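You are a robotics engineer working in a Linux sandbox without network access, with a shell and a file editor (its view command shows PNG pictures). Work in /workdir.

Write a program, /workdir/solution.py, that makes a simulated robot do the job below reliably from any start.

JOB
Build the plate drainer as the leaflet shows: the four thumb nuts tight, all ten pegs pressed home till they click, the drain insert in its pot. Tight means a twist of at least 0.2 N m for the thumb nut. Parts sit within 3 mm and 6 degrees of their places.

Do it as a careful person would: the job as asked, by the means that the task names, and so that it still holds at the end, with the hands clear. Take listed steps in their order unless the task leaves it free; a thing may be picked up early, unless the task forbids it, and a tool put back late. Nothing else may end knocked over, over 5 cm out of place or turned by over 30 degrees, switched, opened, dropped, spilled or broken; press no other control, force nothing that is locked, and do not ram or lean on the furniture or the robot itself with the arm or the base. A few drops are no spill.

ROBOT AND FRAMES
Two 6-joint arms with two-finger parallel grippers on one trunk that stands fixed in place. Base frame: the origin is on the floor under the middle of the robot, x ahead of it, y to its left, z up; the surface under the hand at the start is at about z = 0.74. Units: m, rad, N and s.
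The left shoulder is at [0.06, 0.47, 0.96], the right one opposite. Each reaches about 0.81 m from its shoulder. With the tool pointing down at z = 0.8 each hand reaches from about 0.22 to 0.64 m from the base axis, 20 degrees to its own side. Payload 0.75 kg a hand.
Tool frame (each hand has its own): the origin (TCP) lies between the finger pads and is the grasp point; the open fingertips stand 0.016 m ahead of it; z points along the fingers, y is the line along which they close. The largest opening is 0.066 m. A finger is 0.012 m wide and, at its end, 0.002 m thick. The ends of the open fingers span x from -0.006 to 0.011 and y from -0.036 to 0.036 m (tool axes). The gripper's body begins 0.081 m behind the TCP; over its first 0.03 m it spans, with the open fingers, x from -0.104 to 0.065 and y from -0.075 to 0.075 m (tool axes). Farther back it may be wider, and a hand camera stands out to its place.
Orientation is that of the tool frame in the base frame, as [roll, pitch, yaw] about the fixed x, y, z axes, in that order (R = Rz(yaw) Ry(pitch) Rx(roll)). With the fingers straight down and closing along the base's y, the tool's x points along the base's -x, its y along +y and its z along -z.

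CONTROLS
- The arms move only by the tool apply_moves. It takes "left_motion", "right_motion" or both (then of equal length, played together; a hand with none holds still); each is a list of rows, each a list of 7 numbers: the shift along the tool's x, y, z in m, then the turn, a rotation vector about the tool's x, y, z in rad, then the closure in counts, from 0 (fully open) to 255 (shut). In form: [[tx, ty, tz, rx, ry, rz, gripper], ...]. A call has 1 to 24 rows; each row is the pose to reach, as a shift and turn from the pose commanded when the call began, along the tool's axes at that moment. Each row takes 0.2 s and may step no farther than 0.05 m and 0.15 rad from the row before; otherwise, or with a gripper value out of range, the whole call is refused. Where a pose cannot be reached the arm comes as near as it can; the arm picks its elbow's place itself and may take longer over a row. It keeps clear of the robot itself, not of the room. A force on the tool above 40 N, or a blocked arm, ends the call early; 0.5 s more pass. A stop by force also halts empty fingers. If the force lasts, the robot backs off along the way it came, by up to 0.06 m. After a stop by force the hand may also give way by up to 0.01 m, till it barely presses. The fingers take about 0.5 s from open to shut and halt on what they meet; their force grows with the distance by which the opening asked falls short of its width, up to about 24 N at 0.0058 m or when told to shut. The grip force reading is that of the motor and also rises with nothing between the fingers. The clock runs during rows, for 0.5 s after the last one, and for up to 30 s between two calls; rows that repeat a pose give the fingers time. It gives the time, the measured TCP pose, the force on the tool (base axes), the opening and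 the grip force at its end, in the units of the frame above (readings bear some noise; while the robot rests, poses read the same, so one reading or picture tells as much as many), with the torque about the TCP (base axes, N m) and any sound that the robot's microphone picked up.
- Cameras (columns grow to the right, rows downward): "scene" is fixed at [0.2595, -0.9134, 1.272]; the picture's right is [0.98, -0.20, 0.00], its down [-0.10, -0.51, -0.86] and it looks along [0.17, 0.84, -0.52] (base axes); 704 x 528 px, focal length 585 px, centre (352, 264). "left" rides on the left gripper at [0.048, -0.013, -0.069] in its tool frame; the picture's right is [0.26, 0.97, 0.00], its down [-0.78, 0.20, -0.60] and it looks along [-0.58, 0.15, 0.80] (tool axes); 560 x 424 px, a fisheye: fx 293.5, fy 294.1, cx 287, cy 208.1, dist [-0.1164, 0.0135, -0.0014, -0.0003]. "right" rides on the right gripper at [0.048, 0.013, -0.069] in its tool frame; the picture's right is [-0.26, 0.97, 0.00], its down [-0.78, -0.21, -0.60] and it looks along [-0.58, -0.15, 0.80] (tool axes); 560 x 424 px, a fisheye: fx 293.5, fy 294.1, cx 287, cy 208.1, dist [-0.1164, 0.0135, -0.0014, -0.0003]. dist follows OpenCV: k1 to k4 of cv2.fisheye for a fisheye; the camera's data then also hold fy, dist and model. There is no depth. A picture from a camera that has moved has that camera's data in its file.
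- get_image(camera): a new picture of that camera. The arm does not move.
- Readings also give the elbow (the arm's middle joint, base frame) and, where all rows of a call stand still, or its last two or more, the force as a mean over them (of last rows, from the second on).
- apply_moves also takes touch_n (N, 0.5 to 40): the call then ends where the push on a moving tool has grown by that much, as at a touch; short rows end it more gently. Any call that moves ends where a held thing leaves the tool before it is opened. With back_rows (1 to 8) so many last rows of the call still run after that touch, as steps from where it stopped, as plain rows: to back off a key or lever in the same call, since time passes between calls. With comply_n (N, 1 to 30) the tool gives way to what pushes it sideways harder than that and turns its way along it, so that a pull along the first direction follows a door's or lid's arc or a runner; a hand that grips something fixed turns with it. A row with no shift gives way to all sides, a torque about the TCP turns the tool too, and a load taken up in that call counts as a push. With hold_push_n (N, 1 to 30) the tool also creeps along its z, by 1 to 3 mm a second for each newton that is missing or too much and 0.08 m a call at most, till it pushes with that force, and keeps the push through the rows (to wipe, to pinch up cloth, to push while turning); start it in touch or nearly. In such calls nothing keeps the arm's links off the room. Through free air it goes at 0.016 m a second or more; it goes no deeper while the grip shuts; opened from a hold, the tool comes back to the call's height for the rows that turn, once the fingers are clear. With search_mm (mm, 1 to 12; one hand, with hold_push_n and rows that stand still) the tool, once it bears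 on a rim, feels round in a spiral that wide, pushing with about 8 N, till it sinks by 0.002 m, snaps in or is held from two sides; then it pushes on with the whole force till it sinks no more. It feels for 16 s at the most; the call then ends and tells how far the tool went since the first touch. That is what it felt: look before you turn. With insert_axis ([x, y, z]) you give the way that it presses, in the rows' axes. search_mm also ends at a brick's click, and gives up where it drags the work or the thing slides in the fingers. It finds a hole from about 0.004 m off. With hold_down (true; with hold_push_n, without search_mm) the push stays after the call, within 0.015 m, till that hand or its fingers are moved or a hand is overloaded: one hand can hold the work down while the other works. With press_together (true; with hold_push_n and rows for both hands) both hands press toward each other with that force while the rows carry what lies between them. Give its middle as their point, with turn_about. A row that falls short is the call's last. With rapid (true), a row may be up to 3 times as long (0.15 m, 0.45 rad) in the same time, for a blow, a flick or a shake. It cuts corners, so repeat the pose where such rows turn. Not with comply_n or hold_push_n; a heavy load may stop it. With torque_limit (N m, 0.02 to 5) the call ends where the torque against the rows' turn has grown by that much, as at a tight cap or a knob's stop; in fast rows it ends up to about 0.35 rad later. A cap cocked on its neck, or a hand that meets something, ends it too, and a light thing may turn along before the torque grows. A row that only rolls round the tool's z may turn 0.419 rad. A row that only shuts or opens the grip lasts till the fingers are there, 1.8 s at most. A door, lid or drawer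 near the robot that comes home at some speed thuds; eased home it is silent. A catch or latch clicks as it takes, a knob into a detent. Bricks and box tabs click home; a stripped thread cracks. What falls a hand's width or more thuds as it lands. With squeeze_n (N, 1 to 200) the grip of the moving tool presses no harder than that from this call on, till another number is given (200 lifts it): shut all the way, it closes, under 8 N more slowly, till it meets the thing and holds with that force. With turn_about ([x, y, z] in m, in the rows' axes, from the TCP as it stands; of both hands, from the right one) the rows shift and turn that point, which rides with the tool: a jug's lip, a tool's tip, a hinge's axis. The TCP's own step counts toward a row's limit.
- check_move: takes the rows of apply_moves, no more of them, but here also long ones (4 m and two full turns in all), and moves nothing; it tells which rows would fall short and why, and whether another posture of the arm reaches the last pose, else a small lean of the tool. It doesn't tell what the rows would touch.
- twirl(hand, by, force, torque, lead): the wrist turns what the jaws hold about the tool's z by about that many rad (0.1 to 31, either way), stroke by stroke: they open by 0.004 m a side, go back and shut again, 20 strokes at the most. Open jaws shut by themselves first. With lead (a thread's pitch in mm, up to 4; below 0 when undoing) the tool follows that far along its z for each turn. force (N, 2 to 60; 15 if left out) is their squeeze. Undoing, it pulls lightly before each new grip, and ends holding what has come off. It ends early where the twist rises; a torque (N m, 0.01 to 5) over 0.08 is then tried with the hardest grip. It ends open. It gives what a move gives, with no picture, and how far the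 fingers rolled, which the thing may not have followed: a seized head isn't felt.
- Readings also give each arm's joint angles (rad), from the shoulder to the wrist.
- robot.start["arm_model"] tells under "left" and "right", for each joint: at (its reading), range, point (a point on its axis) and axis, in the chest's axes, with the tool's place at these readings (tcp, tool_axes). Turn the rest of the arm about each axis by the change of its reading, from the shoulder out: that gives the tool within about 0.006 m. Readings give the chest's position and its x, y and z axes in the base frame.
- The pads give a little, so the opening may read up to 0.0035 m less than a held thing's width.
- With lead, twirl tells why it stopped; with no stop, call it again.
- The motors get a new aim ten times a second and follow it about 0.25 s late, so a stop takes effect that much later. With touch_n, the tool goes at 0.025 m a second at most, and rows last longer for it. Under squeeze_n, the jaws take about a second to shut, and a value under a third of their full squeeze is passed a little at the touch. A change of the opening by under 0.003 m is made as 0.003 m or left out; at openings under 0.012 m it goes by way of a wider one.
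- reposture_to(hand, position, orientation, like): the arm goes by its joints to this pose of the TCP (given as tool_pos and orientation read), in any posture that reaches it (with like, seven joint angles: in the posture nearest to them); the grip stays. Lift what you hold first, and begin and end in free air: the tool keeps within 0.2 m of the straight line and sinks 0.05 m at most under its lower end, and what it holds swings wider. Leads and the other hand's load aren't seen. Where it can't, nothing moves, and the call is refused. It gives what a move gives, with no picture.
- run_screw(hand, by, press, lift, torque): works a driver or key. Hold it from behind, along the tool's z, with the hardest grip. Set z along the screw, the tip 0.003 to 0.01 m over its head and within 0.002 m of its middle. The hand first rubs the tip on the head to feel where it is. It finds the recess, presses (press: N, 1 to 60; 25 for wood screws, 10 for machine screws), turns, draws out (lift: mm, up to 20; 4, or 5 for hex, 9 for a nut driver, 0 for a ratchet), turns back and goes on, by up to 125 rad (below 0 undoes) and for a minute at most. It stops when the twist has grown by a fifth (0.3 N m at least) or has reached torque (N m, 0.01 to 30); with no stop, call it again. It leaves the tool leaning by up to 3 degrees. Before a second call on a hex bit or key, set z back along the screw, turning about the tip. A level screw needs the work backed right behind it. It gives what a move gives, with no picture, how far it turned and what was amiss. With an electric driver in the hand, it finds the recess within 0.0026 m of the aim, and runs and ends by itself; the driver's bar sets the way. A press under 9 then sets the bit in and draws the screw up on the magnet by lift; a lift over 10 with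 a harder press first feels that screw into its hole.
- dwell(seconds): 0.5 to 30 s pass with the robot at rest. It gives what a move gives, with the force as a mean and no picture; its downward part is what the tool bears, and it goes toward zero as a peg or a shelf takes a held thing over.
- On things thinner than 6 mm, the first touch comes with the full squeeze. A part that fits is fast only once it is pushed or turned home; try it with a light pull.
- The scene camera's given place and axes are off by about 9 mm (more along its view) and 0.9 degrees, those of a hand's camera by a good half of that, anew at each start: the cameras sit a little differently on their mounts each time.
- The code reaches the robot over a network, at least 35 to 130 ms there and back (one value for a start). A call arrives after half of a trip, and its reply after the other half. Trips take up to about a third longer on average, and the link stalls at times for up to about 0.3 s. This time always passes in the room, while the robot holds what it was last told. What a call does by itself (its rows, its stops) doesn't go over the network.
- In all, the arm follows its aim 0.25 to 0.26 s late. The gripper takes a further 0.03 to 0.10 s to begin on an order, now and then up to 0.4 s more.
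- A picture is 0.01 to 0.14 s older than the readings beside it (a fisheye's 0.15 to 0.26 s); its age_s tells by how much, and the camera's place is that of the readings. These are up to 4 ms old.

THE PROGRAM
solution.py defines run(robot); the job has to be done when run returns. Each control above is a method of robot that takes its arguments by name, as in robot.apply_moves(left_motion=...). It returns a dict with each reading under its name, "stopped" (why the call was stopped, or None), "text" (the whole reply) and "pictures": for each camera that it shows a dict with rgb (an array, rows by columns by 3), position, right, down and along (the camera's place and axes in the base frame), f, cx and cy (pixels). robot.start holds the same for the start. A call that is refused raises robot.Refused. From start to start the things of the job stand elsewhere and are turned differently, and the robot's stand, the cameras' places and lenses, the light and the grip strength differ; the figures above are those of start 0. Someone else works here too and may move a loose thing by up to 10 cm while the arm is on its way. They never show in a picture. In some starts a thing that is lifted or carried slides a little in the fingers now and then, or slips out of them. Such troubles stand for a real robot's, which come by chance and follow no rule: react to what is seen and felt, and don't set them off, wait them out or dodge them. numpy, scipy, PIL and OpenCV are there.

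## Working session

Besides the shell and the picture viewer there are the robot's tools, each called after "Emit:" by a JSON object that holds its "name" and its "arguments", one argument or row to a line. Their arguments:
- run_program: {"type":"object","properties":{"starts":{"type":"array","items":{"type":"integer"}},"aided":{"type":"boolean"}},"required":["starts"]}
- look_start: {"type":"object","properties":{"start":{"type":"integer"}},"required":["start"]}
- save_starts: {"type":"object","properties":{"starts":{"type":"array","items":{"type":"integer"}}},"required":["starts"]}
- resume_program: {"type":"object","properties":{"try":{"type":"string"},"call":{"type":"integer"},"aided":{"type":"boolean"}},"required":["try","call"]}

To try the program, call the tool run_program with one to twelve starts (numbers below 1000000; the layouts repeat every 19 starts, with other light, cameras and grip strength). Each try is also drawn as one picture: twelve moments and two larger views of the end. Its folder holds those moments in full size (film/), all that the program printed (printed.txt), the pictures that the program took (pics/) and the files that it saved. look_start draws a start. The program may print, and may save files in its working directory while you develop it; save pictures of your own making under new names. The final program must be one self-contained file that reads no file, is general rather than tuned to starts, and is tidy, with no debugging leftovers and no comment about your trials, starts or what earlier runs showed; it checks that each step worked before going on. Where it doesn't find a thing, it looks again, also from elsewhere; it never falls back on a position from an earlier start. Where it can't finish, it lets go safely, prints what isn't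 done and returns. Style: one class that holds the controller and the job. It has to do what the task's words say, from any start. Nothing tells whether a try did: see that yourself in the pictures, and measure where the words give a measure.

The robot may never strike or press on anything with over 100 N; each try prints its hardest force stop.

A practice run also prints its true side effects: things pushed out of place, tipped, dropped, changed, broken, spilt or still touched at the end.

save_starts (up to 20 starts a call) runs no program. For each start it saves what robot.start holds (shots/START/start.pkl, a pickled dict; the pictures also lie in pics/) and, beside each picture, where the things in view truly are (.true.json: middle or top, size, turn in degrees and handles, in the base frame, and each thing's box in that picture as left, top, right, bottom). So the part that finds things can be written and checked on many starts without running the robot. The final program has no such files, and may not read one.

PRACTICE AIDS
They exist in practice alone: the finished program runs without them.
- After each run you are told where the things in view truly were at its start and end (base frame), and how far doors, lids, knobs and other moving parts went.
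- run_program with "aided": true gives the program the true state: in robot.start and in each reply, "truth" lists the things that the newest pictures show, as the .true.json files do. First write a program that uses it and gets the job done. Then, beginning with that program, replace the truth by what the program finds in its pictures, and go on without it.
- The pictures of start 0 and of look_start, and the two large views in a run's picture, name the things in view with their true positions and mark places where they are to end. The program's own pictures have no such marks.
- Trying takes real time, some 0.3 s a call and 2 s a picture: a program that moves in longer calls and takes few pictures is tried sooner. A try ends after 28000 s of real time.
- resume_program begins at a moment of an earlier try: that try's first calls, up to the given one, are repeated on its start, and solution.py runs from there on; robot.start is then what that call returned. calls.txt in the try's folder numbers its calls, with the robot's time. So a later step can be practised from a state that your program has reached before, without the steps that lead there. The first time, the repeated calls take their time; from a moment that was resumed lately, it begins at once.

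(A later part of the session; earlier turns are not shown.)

```bash
cd /workdir; cat src/a_geo.py src/b_shape.py
```

```text
"""Builds the plate drainer: bearers, rails, thumb nuts, pegs, pot and insert.

Every part has a small model of convex pieces whose outlines are fitted to the
hand cameras' pictures. The drainer's base doubles as the target on which both
arms are calibrated.
"""
from itertools import product
from types import SimpleNamespace as Record

import cv2
import numpy as np
from scipy.ndimage import maximum_filter1d
from scipy.optimize import least_squares
from scipy.spatial import ConvexHull
from scipy.spatial.transform import Rotation
from scipy.stats import siegelslopes

TABLE = 0.74
UP = np.array([0.0, 0.0, 1.0])
DOWN = np.diag([-1.0, 1.0, -1.0])
AROUND = np.array([(0, 0), (-1, 0), (1, 0), (0, 1), (0, -1)])


# ---------------------------------------------------------------- geometry

def rot(vector):
    return cv2.Rodrigues(np.asarray(vector, float))[0]


def rotvec(matrix):
    return Rotation.from_matrix(matrix[:3, :3]).as_rotvec()


def frame(position=(0, 0, 0), axes=None):
    pose = np.eye(4)
    pose[:3, 3] = position
    if axes is not None:
        pose[:3, :3] = axes
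    return pose


def shift(x=0.0, y=0.0, z=0.0):
    return frame((x, y, z))


def spin(x=0.0, y=0.0, z=0.0):
    return frame(axes=rot((x, y, z)))


def twist(six):
    return frame(six[:3], rot(six[3:6]))


def inverse(pose):
    return frame(-pose[:3, :3].T @ pose[:3, 3], pose[:3, :3].T)


def carry(pose, points):
    return np.asarray(points) @ pose[:3, :3].T + pose[:3, 3]


def nudged(pose, six):
    """The pose shifted, and turned about its own origin, along the outer axes."""
    return frame(pose[:3, 3] + six[:3], rot(six[3:6]) @ pose[:3, :3])


def gap(start, end):
    """The nudge that takes one pose to another."""
    return np.r_[end[:3, 3] - start[:3, 3], rotvec(end[:3, :3] @ start[:3, :3].T)]


def size(vectors):
    return np.sqrt(np.sum(np.square(vectors), axis=-1))


def unit(vectors):
    return vectors / (size(vectors)[..., None] + 1e-12)


def heading(vector):
    return np.arctan2(vector[1], vector[0])


def wrap(angle, period=2 * np.pi):
    return (angle + period / 2) % period - period / 2


def lean(pose):
    """The angle between a pose's z axis and the vertical, whichever way up."""
    return np.arccos(min(1.0, abs(pose[2, 2])))


def pointing(yaw, tilt=0.0, toward=None):
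    """Tool axes: fingers down, camera facing along yaw, tips swung out toward a heading."""
    toward = yaw if toward is None else toward
    return rot(np.array([np.sin(toward), -np.cos(toward), 0]) * tilt) @ rot(UP * yaw) @ DOWN


def squared(rows):
    """The rotation nearest to three given axes."""
    left, _, right = np.linalg.svd(np.array(rows, float).T)
    return left @ right


# ---------------------------------------------------------------- kinematics

UPPER_ARM, FOREARM, HAND = 0.3059, 0.3, 0.2
CROOK = np.arctan2(0.0595, 0.3)


def turns(axis, angles):
    return Rotation.from_rotvec(np.outer(angles, np.eye(3)[axis])).as_matrix()


def forward(joints):
    """Tool poses about the shoulder, one for each row of joint angles."""
    waist, shoulder, elbow, forearm, wrist, roll = np.atleast_2d(joints).T
    upper = turns(2, waist) @ turns(1, shoulder + CROOK)
    lower = turns(2, waist) @ turns(1, shoulder + elbow)
    poses = np.tile(np.eye(4), (len(waist), 1, 1))
    poses[:, :3, :3] = lower @ turns(2, forearm) @ turns(1, wrist) @ turns(2, roll)
    poses[:, :3, 3] = UPPER_ARM * upper[..., 2] + FOREARM * lower[..., 2] + HAND * poses[:, :3, 2]
    return poses


def leverage(joints, riding):
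    """How each joint, column by column, nudges a pose that rides with the tool."""
    poses = forward(joints + np.eye(7, 6, -1) * 1e-5) @ riding
    turned = poses[1:, :3, :3] @ poses[0, :3, :3].T
    return np.r_[(poses[1:, :3, 3] - poses[0, :3, 3]).T, turned[:, [2, 0, 1], [1, 2, 0]].T] / 1e-5


def backward(poses):
    """Joint angles for tool poses about the shoulder, and how far out each puts the wrist."""
    poses = np.reshape(poses, (-1, 4, 4))
    centre = poses[:, :3, 3] - HAND * poses[:, :3, 2]
    stretch = size(centre)
    bend = np.arccos(np.clip((stretch ** 2 - UPPER_ARM ** 2 - FOREARM ** 2)
                             / (2 * UPPER_ARM * FOREARM), -1, 1))
    upper = (np.arctan2(size(centre[:, :2]), centre[:, 2])
             - np.arctan2(FOREARM * np.sin(bend), UPPER_ARM + FOREARM * np.cos(bend)))
    waist = np.arctan2(centre[:, 1], centre[:, 0])
    rest = (turns(2, waist) @ turns(1, upper + bend)).transpose(0, 2, 1) @ poses[:, :3, :3]
    return np.c_[waist, upper - CROOK, bend + CROOK, np.arctan2(rest[:, 1, 2], rest[:, 0, 2]),
                 np.arccos(np.clip(rest[:, 2, 2], -1, 1)),
                 np.arctan2(rest[:, 2, 1], -rest[:, 2, 0])], stretch


# ---------------------------------------------------------------- shapes

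STUDS = [(u, v) for u in (-0.142, 0.066) for v in (0.045, -0.045)]
THREAD = 0.0009
RING = 0.1265
PEG_HOLES = [0.032 * k for k in range(-2, 3)]


def circle(radius, z, x=0.0, y=0.0, count=20):
    angles = np.arange(count) * 2 * np.pi / count
    radius /= np.sqrt(np.cos(np.pi / count))
    return np.c_[x + radius * np.cos(angles), y + radius * np.sin(angles), np.full(count, z)]


def drum(radius, low, high, x=0.0, y=0.0):
    return np.r_[circle(radius, low, x, y), circle(radius, high, x, y)]


def block(length, width, height, centre=(0, 0, 0)):
    return np.array([[x, y, z] for x in (-length, length) for y in (-width, width)
                     for z in (-height, height)]) / 2 + centre


def piece(points, look=None, weight=1.0, facing=0, solid=True):
    """A convex piece. One with a facing is a flat mark, seen only from that side along z."""
    return Record(points=np.array(points, float), look=look, weight=weight, facing=facing,
                  solid=solid and not facing)


def base_shape():
    """The origin is on the table under the middle; x runs toward the pot's ring."""
    tray = [circle(0.0122, z, x * 0.1553, y * 0.0726, 16)
            for x in (-1, 1) for y in (-1, 1) for z in (0.005, 0.0152)]
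    return ([piece(np.vstack(tray), "grey", solid=False),
             piece(circle(0.0322, 0.0168, RING, count=32), "bright", 0.3, 1),
             piece(circle(0.0285, 0.0168, RING, count=32), "hole", 0.3, 1),
             piece(block(0.328, 0.163, 0.006, (0, 0, 0.003))), piece(drum(0.032, 0, 0.0168, RING))]
            + [piece(drum(0.0027, 0.036, 0.0475, u, v), "bright") for u, v in STUDS]
            + [piece(block(0.33, 0.004, 0.015, (0, side * 0.083, 0.0075))) for side in (-1, 1)]
            + [piece(block(0.004, 0.16, 0.015, (side * 0.1655, 0, 0.0075))) for side in (-1, 1)])


def bar_shape(length, width, height, stud_holes, peg_holes=()):
    return ([piece(block(length, width, height), "wood", 0.5)]
            + [piece(circle(0.0032, side * height / 2, x), "hole", facing=side)
               for x in (-stud_holes, stud_holes) for side in (1, -1)]
            + [piece(circle(0.005, height / 2, x), "hole", facing=1) for x in peg_holes])


def peg_shape():
    dome = [circle(0.0058 * np.cos(a), 0.0365 + 0.006 * np.sin(a), count=12) for a in (0, 0.5, 1, 1.4)]
    return [piece(np.vstack([circle(0.0058, 0.026)] + dome), "green"),
            piece(drum(0.005, -0.0425, 0.026), "any", 0.3)]


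def finger_shape(opening):
    """Both fingers in the tool's frame: blade, knuckle and root."""
    blade = np.array([[9.0, 0.65, 16.5], [-0.7, 0.05, 15.1], [19.9, 25.5, -38.5],
                      [-23.9, 6.45, -49.6], [17.2, 7.0, -38.5]])
    knuckle = drum(10.0, 5.5, 26.5, 18.2, -50.5)[:, [0, 2, 1]]
    root = np.array([[x, y, z] for y in (5.5, 27.0)
                     for x, z in ((25.0, -52.0), (-23.0, -46.0), (-33.0, -66.0), (21.0, -66.0))])
    return [piece((points / 1000 + [0, opening / 2, 0]) * [1, side, 1], look)
            for side in (-1, 1) for points, look in ((blade, "grey"), (knuckle, None), (root, None))]


def skin(parts, spacing):
    """Points all over the surface of the solid pieces."""
    cloud = []
    for part in (part for part in parts if part.solid):
        low, high = part.points.min(0), part.points.max(0)
        counts = np.ceil((high - low) / spacing).astype(int) + 1
        grid = np.stack(np.meshgrid(*map(np.linspace, low, high, counts)), -1).reshape(-1, 3)
        faces = ConvexHull(part.points).equations
        depth = (grid @ faces[:, :3].T + faces[:, 3]).max(1)
        cloud += [grid[(depth < 1e-6) & (depth > -0.9 * spacing)], part.points]
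    return np.vstack(cloud)


SHAPES = {
    "base": base_shape(),
    "board": [piece(block(0.32, 0.2, 0.01), "any")],
    "stud": [piece(drum(0.0028, -0.007, 0.002), "grey")],
    "bearer": bar_shape(0.128, 0.026, 0.016, 0.045),
    "rail": bar_shape(0.240, 0.028, 0.018, 0.104, PEG_HOLES),
    "nut": [piece(drum(0.013, -0.003, 0.007), "green"), piece(drum(0.0075, -0.007, -0.003), "green", 0.3),
            piece(circle(0.0031, 0.007), "hole", facing=1)],
    "peg": peg_shape(),
    "pot": [piece(np.r_[circle(0.0275, -0.04), circle(0.028, 0.04)], "green"),
            piece(circle(0.0249, 0.04), "hole", facing=1)],
    "insert": [piece(drum(0.0244, -0.05, -0.047), "white"), piece(drum(0.0035, -0.04, 0.036), "white"),
               piece(drum(0.0076, 0.036, 0.049), "white")],
}
SKINS = {kind: skin(parts, 0.002) for kind, parts in SHAPES.items()}
ROUND = ("nut", "peg", "pot", "insert")
FOOT = piece(circle(0.005, -0.0425), "pale", 2.0, solid=False)


def underside(kind, pose):
    """The height of a part's lowest point."""
    return min(carry(pose, part.points)[:, 2].min() for part in SHAPES[kind])


def sole(kind):
    """From a part's origin down to the middle of its underside."""
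    return shift(z=underside(kind, np.eye(4)))


def resting(kind, position, axes, level):
    """The pose, so turned and over that place, in which a part just touches a level."""
    pose = frame((position[0], position[1], 0), axes)
    return shift(z=level - underside(kind, pose)) @ pose
```

```bash
cd /workdir; cat src/c_vision.py
```

```text
# ---------------------------------------------------------------- pictures

# Per look: the colour mix whose step locates an edge, and the log-colour mix
# in which the inside has to exceed the outside, with the excess that is enough.
LOOKS = {
    "grey": ((-1, 0, 1), (-1, 0, 1), 0.15),
    "white": (None, (-1, 0, 1), 0.10),
    "green": ((-1, 1, 0), (-1, 1, 0), 0.12),
    "hole": ((-1, 0, 0), (-1, 0, 0), 0.20),
    "bright": ((0.3, 0.3, 0.4), (0, 0, 1), 0.20),
    "wood": (None, (1, 0, -1), 0.10),
    "pale": (None, (-0.5, 0, 1), 0.10),
    "any": (None, None, 0),
}


def pixels(lens, points):
    """Where points in a fisheye camera's frame fall in its picture."""
    off_axis = np.hypot(points[..., 0], points[..., 1]) + 1e-12
    angle = np.minimum(np.arctan2(off_axis, points[..., 2]), 1.5)
    square = angle * angle
    k = lens["dist"]
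    scale = angle * (1 + square * (k[0] + square * (k[1] + square * (k[2] + square * k[3]))))
    scale /= off_axis
    return np.stack([lens["cx"] + lens["f"] * scale * points[..., 0],
                     lens["cy"] + lens["fy"] * scale * points[..., 1]], -1)


def sample(image, places, border=0):
    return cv2.remap(image, places.astype(np.float32), None, cv2.INTER_LINEAR,
                     borderMode=cv2.BORDER_CONSTANT, borderValue=border)


def outline(part, seen_from, spacing):
    """Points along a piece's silhouette in the camera's frame, with outward normals."""
    corners = carry(seen_from, part.points)
    ranges = size(corners)
    sights = corners / ranges[:, None]
    middle = unit(sights.mean(0))
    across = unit(np.array([middle[2], 0, -middle[0]]))
    plane = sights @ np.c_[across, np.cross(middle, across)]
    plane /= np.maximum(sights @ middle, 0.05)[:, None]
    first = cv2.convexHull(plane.astype(np.float32), returnPoints=False)[:, 0]
    second = np.roll(first, -1)
    lengths = size(sights[second] - sights[first]) + 1e-9
    ends = np.cumsum(lengths)
    count = int(np.clip(ends[-1] / spacing, 12, 240))
    along = (np.arange(count) + 0.5) * ends[-1] / count
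    side = np.searchsorted(ends, along)
    rest = (ends[side] - along) / lengths[side]
    first, second = first[side], second[side]
    near, far = rest / ranges[first], (1 - rest) / ranges[second]
    points = (near[:, None] * corners[first] + far[:, None] * corners[second])
    normals = unit(np.cross(sights[first], sights[second]))
    return points / (near + far)[:, None], -normals * np.sign(normals @ middle)[:, None]


def paint(image, lens, seen_from, part, value, margin=2):
    """Fills a piece's silhouette."""
    if carry(seen_from, part.points)[:, 2].max() > 0:
        points, normals = outline(part, seen_from, 0.02)
        border = pixels(lens, unit(points) + normals * margin / lens["f"])
        cv2.fillPoly(image, [np.round(border).astype(np.int32)], float(value))


def cover_up(view, things):
    """Marks where things lie in a view, each piece by the height of its top."""
    view.cover = view.hand.copy()
    layers = [(carry(thing.pose, part.points)[:, 2].max(), inverse(view.camera) @ thing.pose, part)
              for thing in things for part in SHAPES[thing.kind] if part.solid]
    for top, seen_from, part in sorted(layers, key=lambda layer: layer[0]):
        paint(view.cover, view.lens, seen_from, part, top)
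    np.maximum(view.cover, view.hand, out=view.cover)


def edge_profiles(view, parts, pose, reach):
    """How much like its edge the picture looks across each visible point of the outline."""
    seen_from = inverse(view.camera) @ pose
    focal = view.lens["f"]
    steps = np.arange(-reach - 3, reach + 4) / focal
    found = []
    for index, part in enumerate(parts):
        if not part.look:
            continue
        if part.facing:
            centre = carry(seen_from, part.points.mean(0))
            if -part.facing * unit(centre) @ seen_from[:3, 2] < 0.25:
                continue
        points, normals = outline(part, seen_from, 4 / focal)
        world = carry(view.camera, points)
        sights = unit(points)
        places = pixels(view.lens, sights[:, None] + steps[:, None] * normals[:, None])
        cover = sample(view.cover, places, 9.0)
        shown = cover[:, reach + 3] < world[:, 2] + 0.004
        if not shown.any():
            continue
        colour = sample(view.rgb, places[shown])
        sums = np.cumsum(np.pad(colour, ((0, 0), (1, 0), (0, 0))), 1)
        inside, outside = (sums[:, 3:-4] - sums[:, :-7]) / 3, (sums[:, 7:] - sums[:, 4:-3]) / 3
        drop = colour[:, 2:-4] - colour[:, 4:-2]
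        locate, test, enough = LOOKS[part.look]
        strength = size(drop) / 1.7 if locate is None else np.maximum(drop @ locate, 0)
        strength /= (inside + outside).mean(-1) / 2 + 15
        if test is not None:
            strength *= np.clip(np.log((inside + 6) / (outside + 6)) @ test / enough, 0, 1)
        strength *= cover[shown][:, 3:-3] < 5
        turned = normals[shown] @ view.camera[:3, :3].T * (focal / size(points[shown]))[:, None]
        slopes = np.c_[turned, np.cross(world[shown] - pose[:3, 3], turned)]
        found.append((strength, slopes, np.full(len(slopes), part.weight),
                      np.full(len(slopes), index), places[shown][:, 3:-3]))
    return found


def best_edges(strength, expected, spread):
    """Per profile, the strongest edge near the expected offset: its offset and its certainty."""
    reach = strength.shape[1] // 2
    offsets = np.arange(-reach + 1, reach)
    before, here, after = strength[:, :-2], strength[:, 1:-1], strength[:, 2:]
    peaks = here * ((here >= before) & (here > after))
    best = np.argmax(peaks * np.exp(-0.5 * ((offsets - expected[:, None]) / spread) ** 2), 1)
    rows = np.arange(len(best))
    before, here, after = before[rows, best], here[rows, best], after[rows, best]
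    fine = np.clip(0.5 * (after - before) / np.maximum(2 * here - before - after, 1e-6), -0.5, 0.5)
    peak = peaks[rows, best]
    return offsets[best] + fine, peak ** 2 / (peak ** 2 + 0.05 ** 2)


def lever(arm):
    """Restates a nudge about one point as a nudge about another that lies so far from it."""
    return np.block([[np.eye(3), np.cross(np.eye(3), arm).T], [np.zeros((3, 3)), np.eye(3)]])


def fit(parts, pose, views, doubt, reaches=(10, 6, 4), about=None):
    """Fits a shape's pose to the edges in some views, from a guess with the given doubt."""
    spread = lever(np.zeros(3) if about is None else about - pose[:3, 3]) / np.array(doubt)[:, None]
    guess, prior = pose, spread.T @ spread
    result = Record(pose=pose, score=0.0, count=0, info=prior, scores=np.zeros(len(parts)))
    for stage, reach in enumerate(reaches):
        found = [row for view in views for row in edge_profiles(view, parts, pose, reach)]
        if not found:
            return result
        strength, slopes, weight, index, places = (np.concatenate(column) for column in zip(*found))
        step, earlier = np.zeros(6), gap(guess, pose)
        last = stage == len(reaches) - 1
        for spread in np.geomspace(reach * 0.7, 1.5 if last else reach * 0.3, 5):
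            offset, certainty = best_edges(strength, slopes @ step, spread)
            for _ in range(2):
                miss = offset - slopes @ step
                trust = weight * certainty / (1 + (2 * miss / spread) ** 2) ** 2 / spread ** 2
                info = slopes.T * trust @ slopes
                step = np.linalg.solve(info + prior, slopes.T @ (trust * offset) - prior @ earlier)
        pose = nudged(pose, step)
    miss = offset - slopes @ step
    match = certainty * np.exp(-0.5 * (miss / 1.2) ** 2)
    counts = np.bincount(index, minlength=len(parts))
    return Record(pose=pose, score=match @ weight / weight.sum(), count=len(match), info=info + prior,
                  scores=np.bincount(index, match, len(parts)) / np.maximum(counts, 1))


def best_fit(parts, guesses, views, doubt, reaches=(10, 6, 4), about=None, enough=1.0):
    """The best of the fits from several guesses, or the first that is good enough."""
    best = Record(score=-1.0, count=0)
    for guess in guesses:
        best = max(best, fit(parts, guess, views, doubt, reaches, about), key=lambda result: result.score)
        if best.score > enough:
            break
    return best


def flatten(view, image, height, xs, ys):
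    """A picture as seen from straight above, on a level plane; rows run along x."""
    grid = np.stack(np.broadcast_arrays(xs[:, None], ys[None, :], height), -1)
    places = pixels(view.lens, carry(inverse(view.camera), grid))
    return sample(image, places), sample(view.cover, places, 9.0) < height


def tint(view, mix):
    return (np.log(view.rgb + 6) @ np.float32(mix)).astype(np.float32)


def box_kernel(length, width, yaw, cell, span):
    reach = np.arange(-span, span + 1) * cell
    along = reach[:, None] * np.cos(yaw) + reach * np.sin(yaw)
    across = reach * np.cos(yaw) - reach[:, None] * np.sin(yaw)
    kernel = (np.clip((length / 2 - np.abs(along)) / cell + 0.5, 0, 1)
              * np.clip((width / 2 - np.abs(across)) / cell + 0.5, 0, 1))
    return kernel.astype(np.float32)


def under(image, kernel):
    return cv2.filter2D(image.astype(np.float32), -1, kernel, borderType=cv2.BORDER_CONSTANT)


def spot_base(view, around, span, swing):
    """The likeliest level pose, if any, of the grey base on the wooden top near a guess."""
    cell = 0.004
    steps = np.arange(-0.2 - span, 0.2 + span, cell)
    xs, ys = around[0, 3] + steps, around[1, 3] + steps
    warmth, shown = flatten(view, tint(view, (1, 0, -1)), TABLE + 0.008, xs, ys)
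    if shown.sum() < 500:
        return []
    dazzled = flatten(view, view.rgb[..., 0], TABLE + 0.008, xs, ys)[0] > 240
    grey = np.clip(np.percentile(warmth[shown], 75) - warmth - 0.15, 0, 0.3) * (shown & ~dazzled)
    near = (np.abs(steps) < span)[:, None] & (np.abs(steps) < span)
    best, place = 0.08, []
    for yaw in heading(around[:, 0]) + np.arange(-swing, swing + 0.01, 0.04):
        inner, edge, outer = (box_kernel(0.335 + more, 0.170 + more, yaw, cell, 52)
                              for more in (-0.05, 0, 0.035))
        means = [under(grey, band) / (under(shown, band) + 0.15 * band.sum())
                 for band in (edge - 0.8 * inner, outer - edge)]
        score = (means[0] - means[1]) * near
        i, j = np.unravel_index(score.argmax(), score.shape)
        if score[i, j] > best:
            best, place = score[i, j], [frame((xs[i], ys[j], TABLE), rot(UP * yaw))]
    return place


def find_fingers(views, mount):
    """Where the open fingers are seen, against where the camera's given mount would put them."""
    stack = np.array([view.rgb for view in views])
    warmth = np.square(np.maximum(stack[..., :1] - stack[..., 2:], 1))
    steady = [Record(lens=views[0].lens, rgb=(stack * warmth).sum(0) / warmth.sum(0), camera=mount,
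                     cover=np.maximum(views[0].blank, -0.034))]
    guesses = [shift(*place) for place in product((-0.007, 0, 0.007), (-0.004, 0.004), (-0.007, 0, 0.007))]
    return best_fit(finger_shape(0.066), guesses, steady, [0.008] * 3 + [0.006] * 3, (16, 8, 4)).pose
```

```bash
cd /workdir; cat src/d_find.py
```

```text
# ---------------------------------------------------------------- finding things

CELL = 0.003
XS, YS = np.arange(0.15, 0.85, CELL), np.arange(-0.72, 0.72, CELL)
WARM, GREEN, COOL, PALE, DARK = (1, 0, -1), (-0.8, 1, -0.2), (-1, 0, 1), (-1, 1, 0), (-1, 0, 0)

# How things stand out from above: tint, height, length, width, and the band round them.
# Under DARK, the length is that between the two stud holes.
SIGNS = {
    "pot": [(GREEN, 0.785, 0.075, 0.075, 0.030), (GREEN, 0.760, 0.060, 0.060, 0.030)],
    "peg": [(GREEN, 0.827, 0.009, 0.009, 0.008), (GREEN, 0.752, 0.011, 0.011, 0.008),
            (GREEN, 0.850, 0.009, 0.009, 0.008)],
    "nut": [(GREEN, 0.753, 0.018, 0.018, 0.012), (GREEN, 0.787, 0.018, 0.018, 0.012)],
    "rail": [(DARK, 0.767, 0.208, 0.006, 0.006), (DARK, 0.758, 0.208, 0.006, 0.006),
             (WARM, 0.759, 0.240, 0.030, 0.010)],
    "bearer": [(DARK, 0.757, 0.090, 0.006, 0.006), (DARK, 0.766, 0.090, 0.006, 0.006),
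               (WARM, 0.755, 0.128, 0.028, 0.010)],
    "insert": [(COOL, 0.750, 0.040, 0.040, 0.015), (COOL, 0.756, 0.100, 0.012, 0.015)],
    "board": [(PALE, 0.750, 0.310, 0.200, 0.020), (COOL, 0.750, 0.310, 0.200, 0.020)],
}


def top_view(views, mix, height):
    """The tint of a level plane as all views together show it, and where it is shown."""
    total, weights = np.zeros((2, len(XS), len(YS)), np.float32)
    for view in views:
        x, y, z = view.camera[:3, 3]
        rows, columns = np.abs(XS - x) < 0.42, np.abs(YS - y) < 0.42
        image, shown = flatten(view, tint(view, mix), height, XS[rows], YS[columns])
        ranges = (XS[rows, None] - x) ** 2 + (YS[columns] - y) ** 2 + (z - height) ** 2
        weight = shown * (z - height) ** 2 / ranges ** 2 * (ranges < 0.25)
        total[np.ix_(rows, columns)] += weight * image
        weights[np.ix_(rows, columns)] += weight
    return total / (weights + 1e-3), weights > 0.5


def patches(image, shown, length, width, band, count):
    """Places and headings of the plain oblongs that stand out most on all their sides."""
    best, headings = np.zeros((2,) + image.shape)
    span = int((np.hypot(length, width) / 2 + 2 * band) / CELL)
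    steps = np.arange(-span, span + 1)
    layers = np.dstack([shown, image * shown, image ** 2 * shown])
    for yaw in np.arange(0, np.pi, 0.016 / length) if length > width else [0.0]:
        inner = box_kernel(length, width, yaw, CELL, span)
        area, inside, square = np.moveaxis(under(layers, inner / inner.sum()), -1, 0)
        inside, square = inside / (area + 1e-4), square / (area + 1e-4)
        drops = []
        for turn, sides in ((0, (length + 2 * band, width)), (np.pi / 2, (length, width + 2 * band))):
            flanks = box_kernel(*sides, yaw, CELL, span) - inner
            ahead = steps[:, None] * np.cos(yaw + turn) + steps * np.sin(yaw + turn) > 0
            for flank in (flanks * ahead, flanks * ~ahead):
                seen, total = np.moveaxis(under(layers[..., :2], flank / flank.sum()), -1, 0)
                drops.append((inside * seen - total) / (seen + 0.05))
        score = np.average(np.sort(drops, 0), 0, (3, 3, 1, 0)) * np.clip(2 * area - 0.4, 0, 1)
        if length > width:
            score /= 1 + 8 * np.sqrt(np.abs(square - inside ** 2))
        headings[score > best] = yaw
        np.maximum(best, score, out=best)
    found = []
    while len(found) < count and best.max() > 0.01:
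        i, j = np.unravel_index(best.argmax(), best.shape)
        yaw = headings[i, j]
        found.append((XS[i], YS[j], yaw))
        along = (XS[:, None] - XS[i]) * np.cos(yaw) + (YS - YS[j]) * np.sin(yaw)
        across = (YS - YS[j]) * np.cos(yaw) - (XS[:, None] - XS[i]) * np.sin(yaw)
        best[(np.abs(along) < 0.6 * length + 0.005) & (np.abs(across) < 0.6 * width + 0.005)] = 0
    return found


def likely_places(views, count, mix, height, length, width, band):
    image, shown = top_view(views, mix, height)
    if not shown.any():
        return []
    if mix is DARK:
        holes = np.array(patches(image, shown, width, width, band, 80)).reshape(-1, 3)
        return [(*(one + other)[:2] / 2, heading(one - other)) for index, one in enumerate(holes)
                for other in holes[:index] if abs(size(one - other) - length) < 0.0045][:count + 25]
    if mix is not PALE:
        image = np.maximum(image, np.median(image[shown]))
    return patches(image, shown, length, width, band, count + 8)


def postures(kind, x, y, yaw, height):
    """The ways in which a part may lie at a place, the usual one first."""
    facing = rot(UP * yaw)
    if kind in ("bearer", "rail"):
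        return [frame((x, y, height), facing @ rot((roll, pitch, 0))) @ shift(z=-0.008)
                for roll, pitch in [(0, 0), (0, 0.1), (0, -0.1), (0.4, 0), (-0.4, 0)]] + [
            frame((x, y, height), facing @ rot((side * np.pi / 2, 0, 0))) for side in (1, -1)]
    if kind == "board":
        return [frame((x, y, TABLE + 0.005), facing)]
    if kind == "insert" and height > 0.753:
        return [frame((x, y, 0.758), facing @ rot(UP * end) @ rot((0, 1.75, 0))) for end in (0, np.pi)]
    if kind == "peg" and height < 0.8:
        return [frame((x, y, height), rot(UP * a) @ rot((0, np.pi / 2, 0))) @ shift(z=-0.034)
                for a in np.arange(0, 6.2, np.pi / 12)]
    seen_at = {"insert": -0.048, "peg": 0.034, "nut": 0.002, "pot": height - 0.785}[kind]
    tilts = {"nut": (0.7, np.pi / 2, np.pi), "peg": ()}.get(kind, (0.25,))
    return [frame((x, y, height), rot(tilt * np.array([np.cos(a), np.sin(a), 0]))) @ shift(z=-seen_at)
            for tilt in (0,) + tilts for a in (np.arange(0, 6.2, np.pi / 4) if tilt % np.pi else [0])]


def views_of(views, point, count):
    """The views that show a point from nearest."""
    shown = []
    for view in views:
        seen = carry(inverse(view.camera), point)
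        cover = sample(view.cover, pixels(view.lens, seen)[None, None], 9.0)[0, 0]
        if seen[2] > 0 and cover < point[2] + 0.02:
            shown.append(view)
    return sorted(shown, key=lambda view: size(view.camera[:3, 3] - point))[:count]


def best_posture(kind, guesses, views):
    """The best fit from several guesses. Lying level is preferred where it fits about as well."""
    reaches = (24, 14, 8, 4) if kind == "pot" else (9, 5, 4)
    height = 0.002 if kind == "board" else 0.005
    best, level = None, bool(lean(guesses[0]) < 0.01)
    for index, guess in enumerate(guesses[:level] + guesses * (kind != "board")):
        tilt = 0.01 if level and index == 0 else 0.1 if kind in ("rail", "peg") else 0.2
        result = fit(SHAPES[kind], guess, views, [0.008, 0.008, height, tilt, tilt, 0.1], reaches)
        result.score -= 0.04 * (level and index > 0)
        if best is None or result.score > best.score:
            best = result
        if best.score > 0.76 or (index == 1 and best.score < 0.12):
            break
    return best


def discover(kind, count, views, known, enough):
    """Up to so many new things of a kind that fit well enough, given those that are known."""
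    def is_new(result):
        if kind == "board" and abs(result.pose[1, 3]) < 0.15:
            return False
        return result.count > 20 and underside(kind, result.pose) > TABLE - 0.006 and all(
            size(result.pose[:3, 3] - other.pose[:3, 3]) > (0.15 if kind == "board" else 0.014)
            for other in known + found if other.kind != "base" and (other.kind == "board") == (kind == "board"))

    found, doubtful = [], []
    for sign in SIGNS[kind]:
        for view in views:
            cover_up(view, known + found)
        for x, y, yaw in likely_places(views, count, *sign):
            near = views_of(views, np.array([x, y, sign[1]]), 5)
            result = best_posture(kind, postures(kind, x, y, yaw, sign[1]), near)
            if result.score > 0.56 and is_new(result):
                found.append(Record(kind=kind, pose=result.pose, seat=None))
                if len(found) == count:
                    return found
            else:
                doubtful.append(result)
    for result in sorted(doubtful, key=lambda result: -result.score):
        if len(found) < count and result.score > enough and is_new(result):
            found.append(Record(kind=kind, pose=result.pose, seat=None))
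    return found


def table_bounds(views, middle):
    """How far ahead the wooden top begins, and the line on which the leaflet stands at its back."""
    warmth = top_view(views, WARM, TABLE)[0]
    rises, xs = warmth[4:] - warmth[:-4], XS[2:-2]
    edge = xs[np.argmax(np.median(rises[:, np.abs(YS - middle) < 0.3], 1) * (xs < 0.42))]
    behind = np.abs(xs - edge - 0.4) < 0.05
    sides = middle + np.linspace(-0.15, 0.15, 6)
    feet = [xs[np.argmin(np.median(rises[:, np.abs(YS - y) < 0.03], 1) * behind)] for y in sides]
    slope, start = siegelslopes(feet, sides)
    return edge, slope, start
```

```bash
cd /workdir; cat src/e_plan.py
```

```text
# ---------------------------------------------------------------- planning

GRID = 0.002
GRID_X, GRID_Y = np.meshgrid(np.arange(0, 1, GRID), np.arange(-0.8, 0.8, GRID), indexing="ij")
FINGERS = np.vstack([skin([part], 0.003 if part.look else 0.009) for part in finger_shape(1e-6)])
BODY = skin([piece(block(0.169, 0.15, 0.03, (-0.0195, 0, -0.096))),
             piece(block(0.14, 0.09, 0.06, (0.03, 0, -0.135))),
             piece(block(0.09, 0.09, 0.12, (0, 0, -0.18)))], 0.015)

# Per kind: width between the pads, height of the grip on the part, how far out on the
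# fingers it may lie, tilts of the hand (below zero the camera is low), shifts along a bar.
HOLDS = {
    "bearer": (0.026, 0.002, (0.010, 0.013), (0, 0.26, -0.26, 0.52, -0.52, -0.75), (0, 0.02, -0.02)),
    "rail": (0.028, 0.002, (0.009, 0.013), (0, 0.26, -0.26, 0.52, -0.52, -0.75), (0, 0.025, -0.025)),
    "nut": (0.0256, 0.002, (0.0105, 0.013), (0, 0.26, -0.26, 0.52, -0.52, 0.8, -0.8, 1.1, -1.1), (0,)),
    "peg": (0.0116, 0.031, (0.003, 0.013), (0, 0.26, -0.26, -0.52, -0.7, -0.87), (0,)),
    "pot": (0.056, 0.028, (0.0,), (0, 0.26, -0.26, 0.52, -0.52, -0.75), (0,)),
    "insert": (0.015, 0.042, (0.008, 0.013), (0, 0.26, -0.26, 0.52, -0.52, -0.75, -0.95), (0,)),
}

# Per kind: the lean from which it falls back upright, and the level patch that it needs.
FOOTING = {"bearer": (0.87, 0.14, 0.038), "rail": (0.87, 0.25, 0.04), "nut": (0.8, 0.022, 0.022),
           "peg": (0.0, 0.11, 0.025), "pot": (0.3, 0.07, 0.07), "insert": (0.3, 0.062, 0.062)}


def cells(points):
    return (np.clip((points[..., 0] / GRID + 0.5).astype(int), 0, GRID_X.shape[0] - 1),
            np.clip(((points[..., 1] + 0.8) / GRID + 0.5).astype(int), 0, GRID_X.shape[1] - 1))


def disc(radius):
    return cv2.getStructuringElement(cv2.MORPH_ELLIPSE, (2 * round(radius / GRID) + 1,) * 2)


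def relief(ground, things):
    """The height of everything on the table, as it is and with margins round it."""
    heights = ground.copy()
    for thing in things:
        points = carry(thing.pose, SKINS[thing.kind])
        np.maximum.at(heights, cells(points), points[:, 2])
    heights = cv2.morphologyEx(heights, cv2.MORPH_CLOSE, np.ones((3, 3)))
    return Record(heights=heights, tight=cv2.dilate(heights, disc(0.002)),
                  easy=cv2.dilate(heights, disc(0.006)), wide=cv2.dilate(heights, disc(0.016)))


def clearance(heights, poses, points):
    """For each pose, how high its lowest point stays over the relief."""
    world = points @ poses[:, :3, :3].transpose(0, 2, 1) + poses[:, None, :3, 3]
    return (world[..., 2] - heights[cells(world)]).min(1)


def fingers(opening):
    return FINGERS + np.outer(np.sign(FINGERS[:, 1]), (0, opening / 2, 0))


def wrist_strain(stretch, uprightness):
    """The cost of a long reach and of a leaning hand."""
    cost = (np.maximum(stretch - 0.53, 0) / 0.035) ** 2 + 3 * (1 - uprightness)
    return np.where((stretch < 0.586) & (stretch > 0.15) & (uprightness > 0.55), cost, np.inf)


def strain(arm, poses):
    """The cost of holding each tool pose; infinite where it is out of reach."""
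    joints, stretch = backward(inverse(arm.root) @ poses)
    _, shoulder, elbow, forearm, wrist, roll = (joints - arm.offsets).T
    cost = (wrist_strain(stretch, -poses[:, 2, 2]) + (np.maximum(0.6 - wrist, 0) / 0.25) ** 2
            + 0.5 * forearm ** 2 + 0.03 * roll ** 2)
    return np.where((shoulder < 1.15) & (elbow < 2.9) & (np.abs(forearm) < 2) & (wrist > 0.25)
                    & (wrist < 2.05) & (np.abs(roll) < 2.8), cost, np.inf)


def cheapest(arm, poses, opening, land, extra=0.0):
    """The cost and the index of the best tool pose that is in reach and touches nothing."""
    cost = strain(arm, poses) + extra
    points = fingers(opening)
    best = (np.inf, 0)
    for index in np.argsort(cost):
        if not cost[index] < best[0]:
            break
        pose = poses[index:index + 1]
        if clearance(land.wide, pose, BODY)[0] > 0.008 and clearance(land.tight, pose, points)[0] > 0.0015:
            best = min(best, (cost[index] + 1.5 * (clearance(land.easy, pose, points)[0] < 0.001), index))
    return best


def grips(kind):
    """The tool poses, in a part's frame, in which the hand may hold it."""
    width, height, depths, tilts, shifts = HOLDS[kind]
    sides = [(0, width, height)] + [(roll, 0.017, 0.006) for roll in (np.pi / 2, -np.pi / 2) if kind not in ROUND]
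    for (roll, width, height), tilt, depth, along, spare in product(sides, tilts, depths, shifts, (0.018, 0.01)):
        twirls = kind == "nut" and tilt == 0
        tool = (spin(x=roll) @ shift(along, 0, height) @ spin(y=tilt) @ frame(axes=DOWN)
                @ shift(0 if twirls else -0.004, 0, -depth))
        yield Record(tool=tool, width=width, opening=min(width + spare, 0.066), family=(roll, tilt),
                     seats=twirls or (kind != "nut" and roll == 0),
                     cost=(depth > depths[0]) * 0.7 + (spare < 0.018) * 0.7 + abs(along) * 25 + (tilt > 0) * 0.3
                     + (kind == "peg" and tilt < -0.6) * 3)


def turnings(kind):
    """The turns about a part's own axis that leave it the same."""
    return np.array([spin(z=yaw) for yaw in np.arange(0, 6.28, np.pi / 12 if kind in ROUND else np.pi)])


GRIPS = {kind: list(grips(kind)) for kind in HOLDS}
TURNINGS = {kind: turnings(kind) for kind in HOLDS}


def ways(arms, kind, pose, land, choice, askew=False):
    """For each arm and each family of the chosen grips, the cheapest way to hold a part at a pose.

    Askew, the hand may also come at it leaning sideways: the pads turn the part as they shut.
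    """
    slack = np.array([0, 0.14, -0.14, 0.28, -0.28] if askew and kind in ("bearer", "rail", "nut") else [0])
    leans = np.array([shift(z=0.01) @ spin(x=angle) @ shift(z=-0.01) for angle in slack])
    turned = TURNINGS[kind]
    best = {}
    for arm in arms:
        for grip in choice(arm):
            key = (arm.name, grip.family)
            if key in best and best[key].cost <= grip.cost + best[key].strain:
                continue
            tools = ((turned @ grip.tool)[:, None] @ leans).reshape(-1, 4, 4)
            cost, index = cheapest(arm, pose @ tools, grip.opening, land, np.tile(8 * np.abs(slack), len(turned)))
            if cost + grip.cost < (best[key].cost if key in best else np.inf):
                best[key] = Record(arm=arm, grip=grip, tool=tools[index], cost=cost + grip.cost,
                                   strain=strain(arm, pose @ tools[index:index + 1])[0],
                                   held=inverse(turned[index // len(slack)] @ grip.tool))
    return sorted(best.values(), key=lambda way: way.cost)


def endings(arms, kind, goal, land):
    """Per arm, the grips with which a part can be seated at a goal, each with the cost of that added."""
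    found = {arm.name: [] for arm in arms}
    for arm, grip in product(arms, GRIPS[kind]):
        if grip.seats:
            tools = goal @ TURNINGS[kind] @ grip.tool
            cost = cheapest(arm, tools, grip.width + 0.008, land)[0]
            if cost < np.inf:
                found[arm.name].append(Record(**{**vars(grip), "cost": grip.cost + 1.5 * cost}))
    return {name: sorted(some, key=lambda grip: grip.cost) for name, some in found.items()}


def route(arm, goal, land, points):
    """A way to a tool pose, straight in the joints and lifted as far as the relief asks."""
    start, end = backward(inverse(arm.root) @ np.array([arm.pose, goal]))[0]
    trial = forward(np.linspace(start, end, 12))
    rows = sum(max(size(step[:3]) / 0.04, size(step[3:]) / 0.13) for step in map(gap, trial, trial[1:]))
    count = int(rows) + 1
    poses = arm.root @ forward(np.linspace(start, end, 3 * count + 1))
    need = poses[:, 2, 3] + np.maximum(0.018 - clearance(land.wide, poses, points), 0)
    need = maximum_filter1d(need, 5)
    poses[:, 2, 3] = np.minimum(np.maximum.accumulate(need), np.maximum.accumulate(need[::-1])[::-1])
    for pose in poses:
        wrist = pose[:3, 3] - HAND * pose[:3, 2] - arm.root[:3, 3]
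        room = np.sqrt(max(0.597 ** 2 - wrist[2] ** 2, 0.01))
        pose[:2, 3] -= wrist[:2] * max(1 - room / size(wrist[:2]), 0)
    return [*poses[::3], goal]


def level_spots(land, allowed, length, width, yaw):
    """Well spread places where a patch of this size lies level: x, y, height, and how cramped each is."""
    heights = np.where(allowed, land.heights, 9.0).astype(np.float32)[::2, ::2]
    span = int(np.hypot(length, width) / (4 * GRID)) + 1
    patch = disc(length / 4) if length == width else (box_kernel(length, width, yaw, 2 * GRID, span) > 0.5)
    top, bottom = (extreme(heights, patch.astype(np.uint8)) for extreme in (cv2.dilate, cv2.erode))
    level = (top - bottom < 0.0025) & (top < TABLE + 0.045)
    margin = np.minimum(cv2.distanceTransform(level.astype(np.uint8), cv2.DIST_L2, 3) * 2 * GRID, 0.05)
    blocks = margin[:245, :399].reshape(35, 7, 57, 7).transpose(0, 2, 1, 3).reshape(35, 57, 49)
    rows, columns = np.nonzero(blocks.max(-1) > 0)
    inner = blocks.argmax(-1)[rows, columns]
    i, j = 7 * rows + inner // 7, 7 * columns + inner % 7
    return np.c_[GRID_X[2 * i, 2 * j], GRID_Y[2 * i, 2 * j], top[i, j], 3 * (1 - margin[i, j] / 0.05) ** 2]


def rough_strain(arm, spots, tools):
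    """For each spot and each tool pose relative to it, the part of the strain that needs no joints."""
    wrists = tools[:, :3, 3] - HAND * tools[:, :3, 2] - arm.root[:3, 3]
    return wrist_strain(size(spots[:, None, :3] + wrists), -tools[:, 2, 2])


def attitudes(thing):
    """How a part may be put down: its axes when let go and once it has settled, and a cost."""
    axes, axis = thing.pose[:3, :3], thing.pose[:3, 2]
    tilt = np.arccos(np.clip(axis[2], -1, 1))
    righting = unit(np.cross(axis, UP))
    upright = rot(righting * tilt) @ axes
    limit = FOOTING[thing.kind][0]
    found = [(rot(righting * (tilt - left)) @ axes, upright, 5 * left)
             for left in (0, limit / 2, limit) if limit > 0 and left < tilt + 0.01]
    return found + [(axes, axes, 0.0)] * bool(tilt > limit)


def staging(arms, thing, takes, ends, land, allowed):
    """Ways to put a part down elsewhere, the most promising first.

    They are ranked by how well the grips that are to follow could then take it.
    """
    kind, plans = thing.kind, []
    for axes, settled, handicap in attitudes(thing):
        lying = lean(settled) > 0.1
        length, width = FOOTING[kind][1:] if not (lying and kind == "insert") else (0.13, 0.06)
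        axis = settled[:, 2] if lying and kind in ROUND else settled[:, 0]
        follow = {arm.name: [grip for grip in ends[arm.name] if grip.opening > grip.width + 0.012 or kind == "pot"]
                  for arm in arms}
        if lying and kind in ("nut", "bearer", "rail"):
            follow = {arm.name: [grip for grip in GRIPS[kind] if grip.cost < 0.5 and not grip.seats
                                 and abs(grip.family[1]) < 0.9] for arm in arms}
            handicap += 12
        spots = None
        for yaw in np.arange(0, 6.28, np.pi / 8):
            if spots is None or length > width:
                spots = level_spots(land, allowed, length, width, heading(axis) + yaw)
            released, rested = (resting(kind, (0, 0), rot(UP * yaw) @ some, 0) for some in (axes, settled))
            put = np.array([rough_strain(take.arm, spots, (released @ inverse(take.held))[None])[:, 0] + take.cost
                            for take in takes])
            then = np.full(len(spots), 30.0)
            for arm in arms:
                families = {grip.family: grip for grip in follow[arm.name][::-1]}
                for grip in families.values():
                    tools = rested @ TURNINGS[kind][::2 if kind in ROUND else 1] @ grip.tool
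                    tools = tools[np.abs(tools[:, 2, 1]) < 0.3]
                    if len(tools):
                        then = np.minimum(then, rough_strain(arm, spots, tools).min(1) + grip.cost)
            total = put + then + handicap + spots[:, 3] + 3 * size(spots[:, :2] - thing.pose[:2, 3])
            for index in np.argsort(total, None)[:150]:
                take, spot = np.unravel_index(index, total.shape)
                if total[take, spot] < np.inf:
                    there = shift(*spots[spot, :3])
                    plans.append(Record(rank=total[take, spot], take=takes[take], released=there @ released,
                                        rested=there @ rested, direct=handicap < 12,
                                        cost=total[take, spot] - put[take, spot] - then[spot] + takes[take].cost))
    return sorted(plans, key=lambda plan: plan.rank)
```

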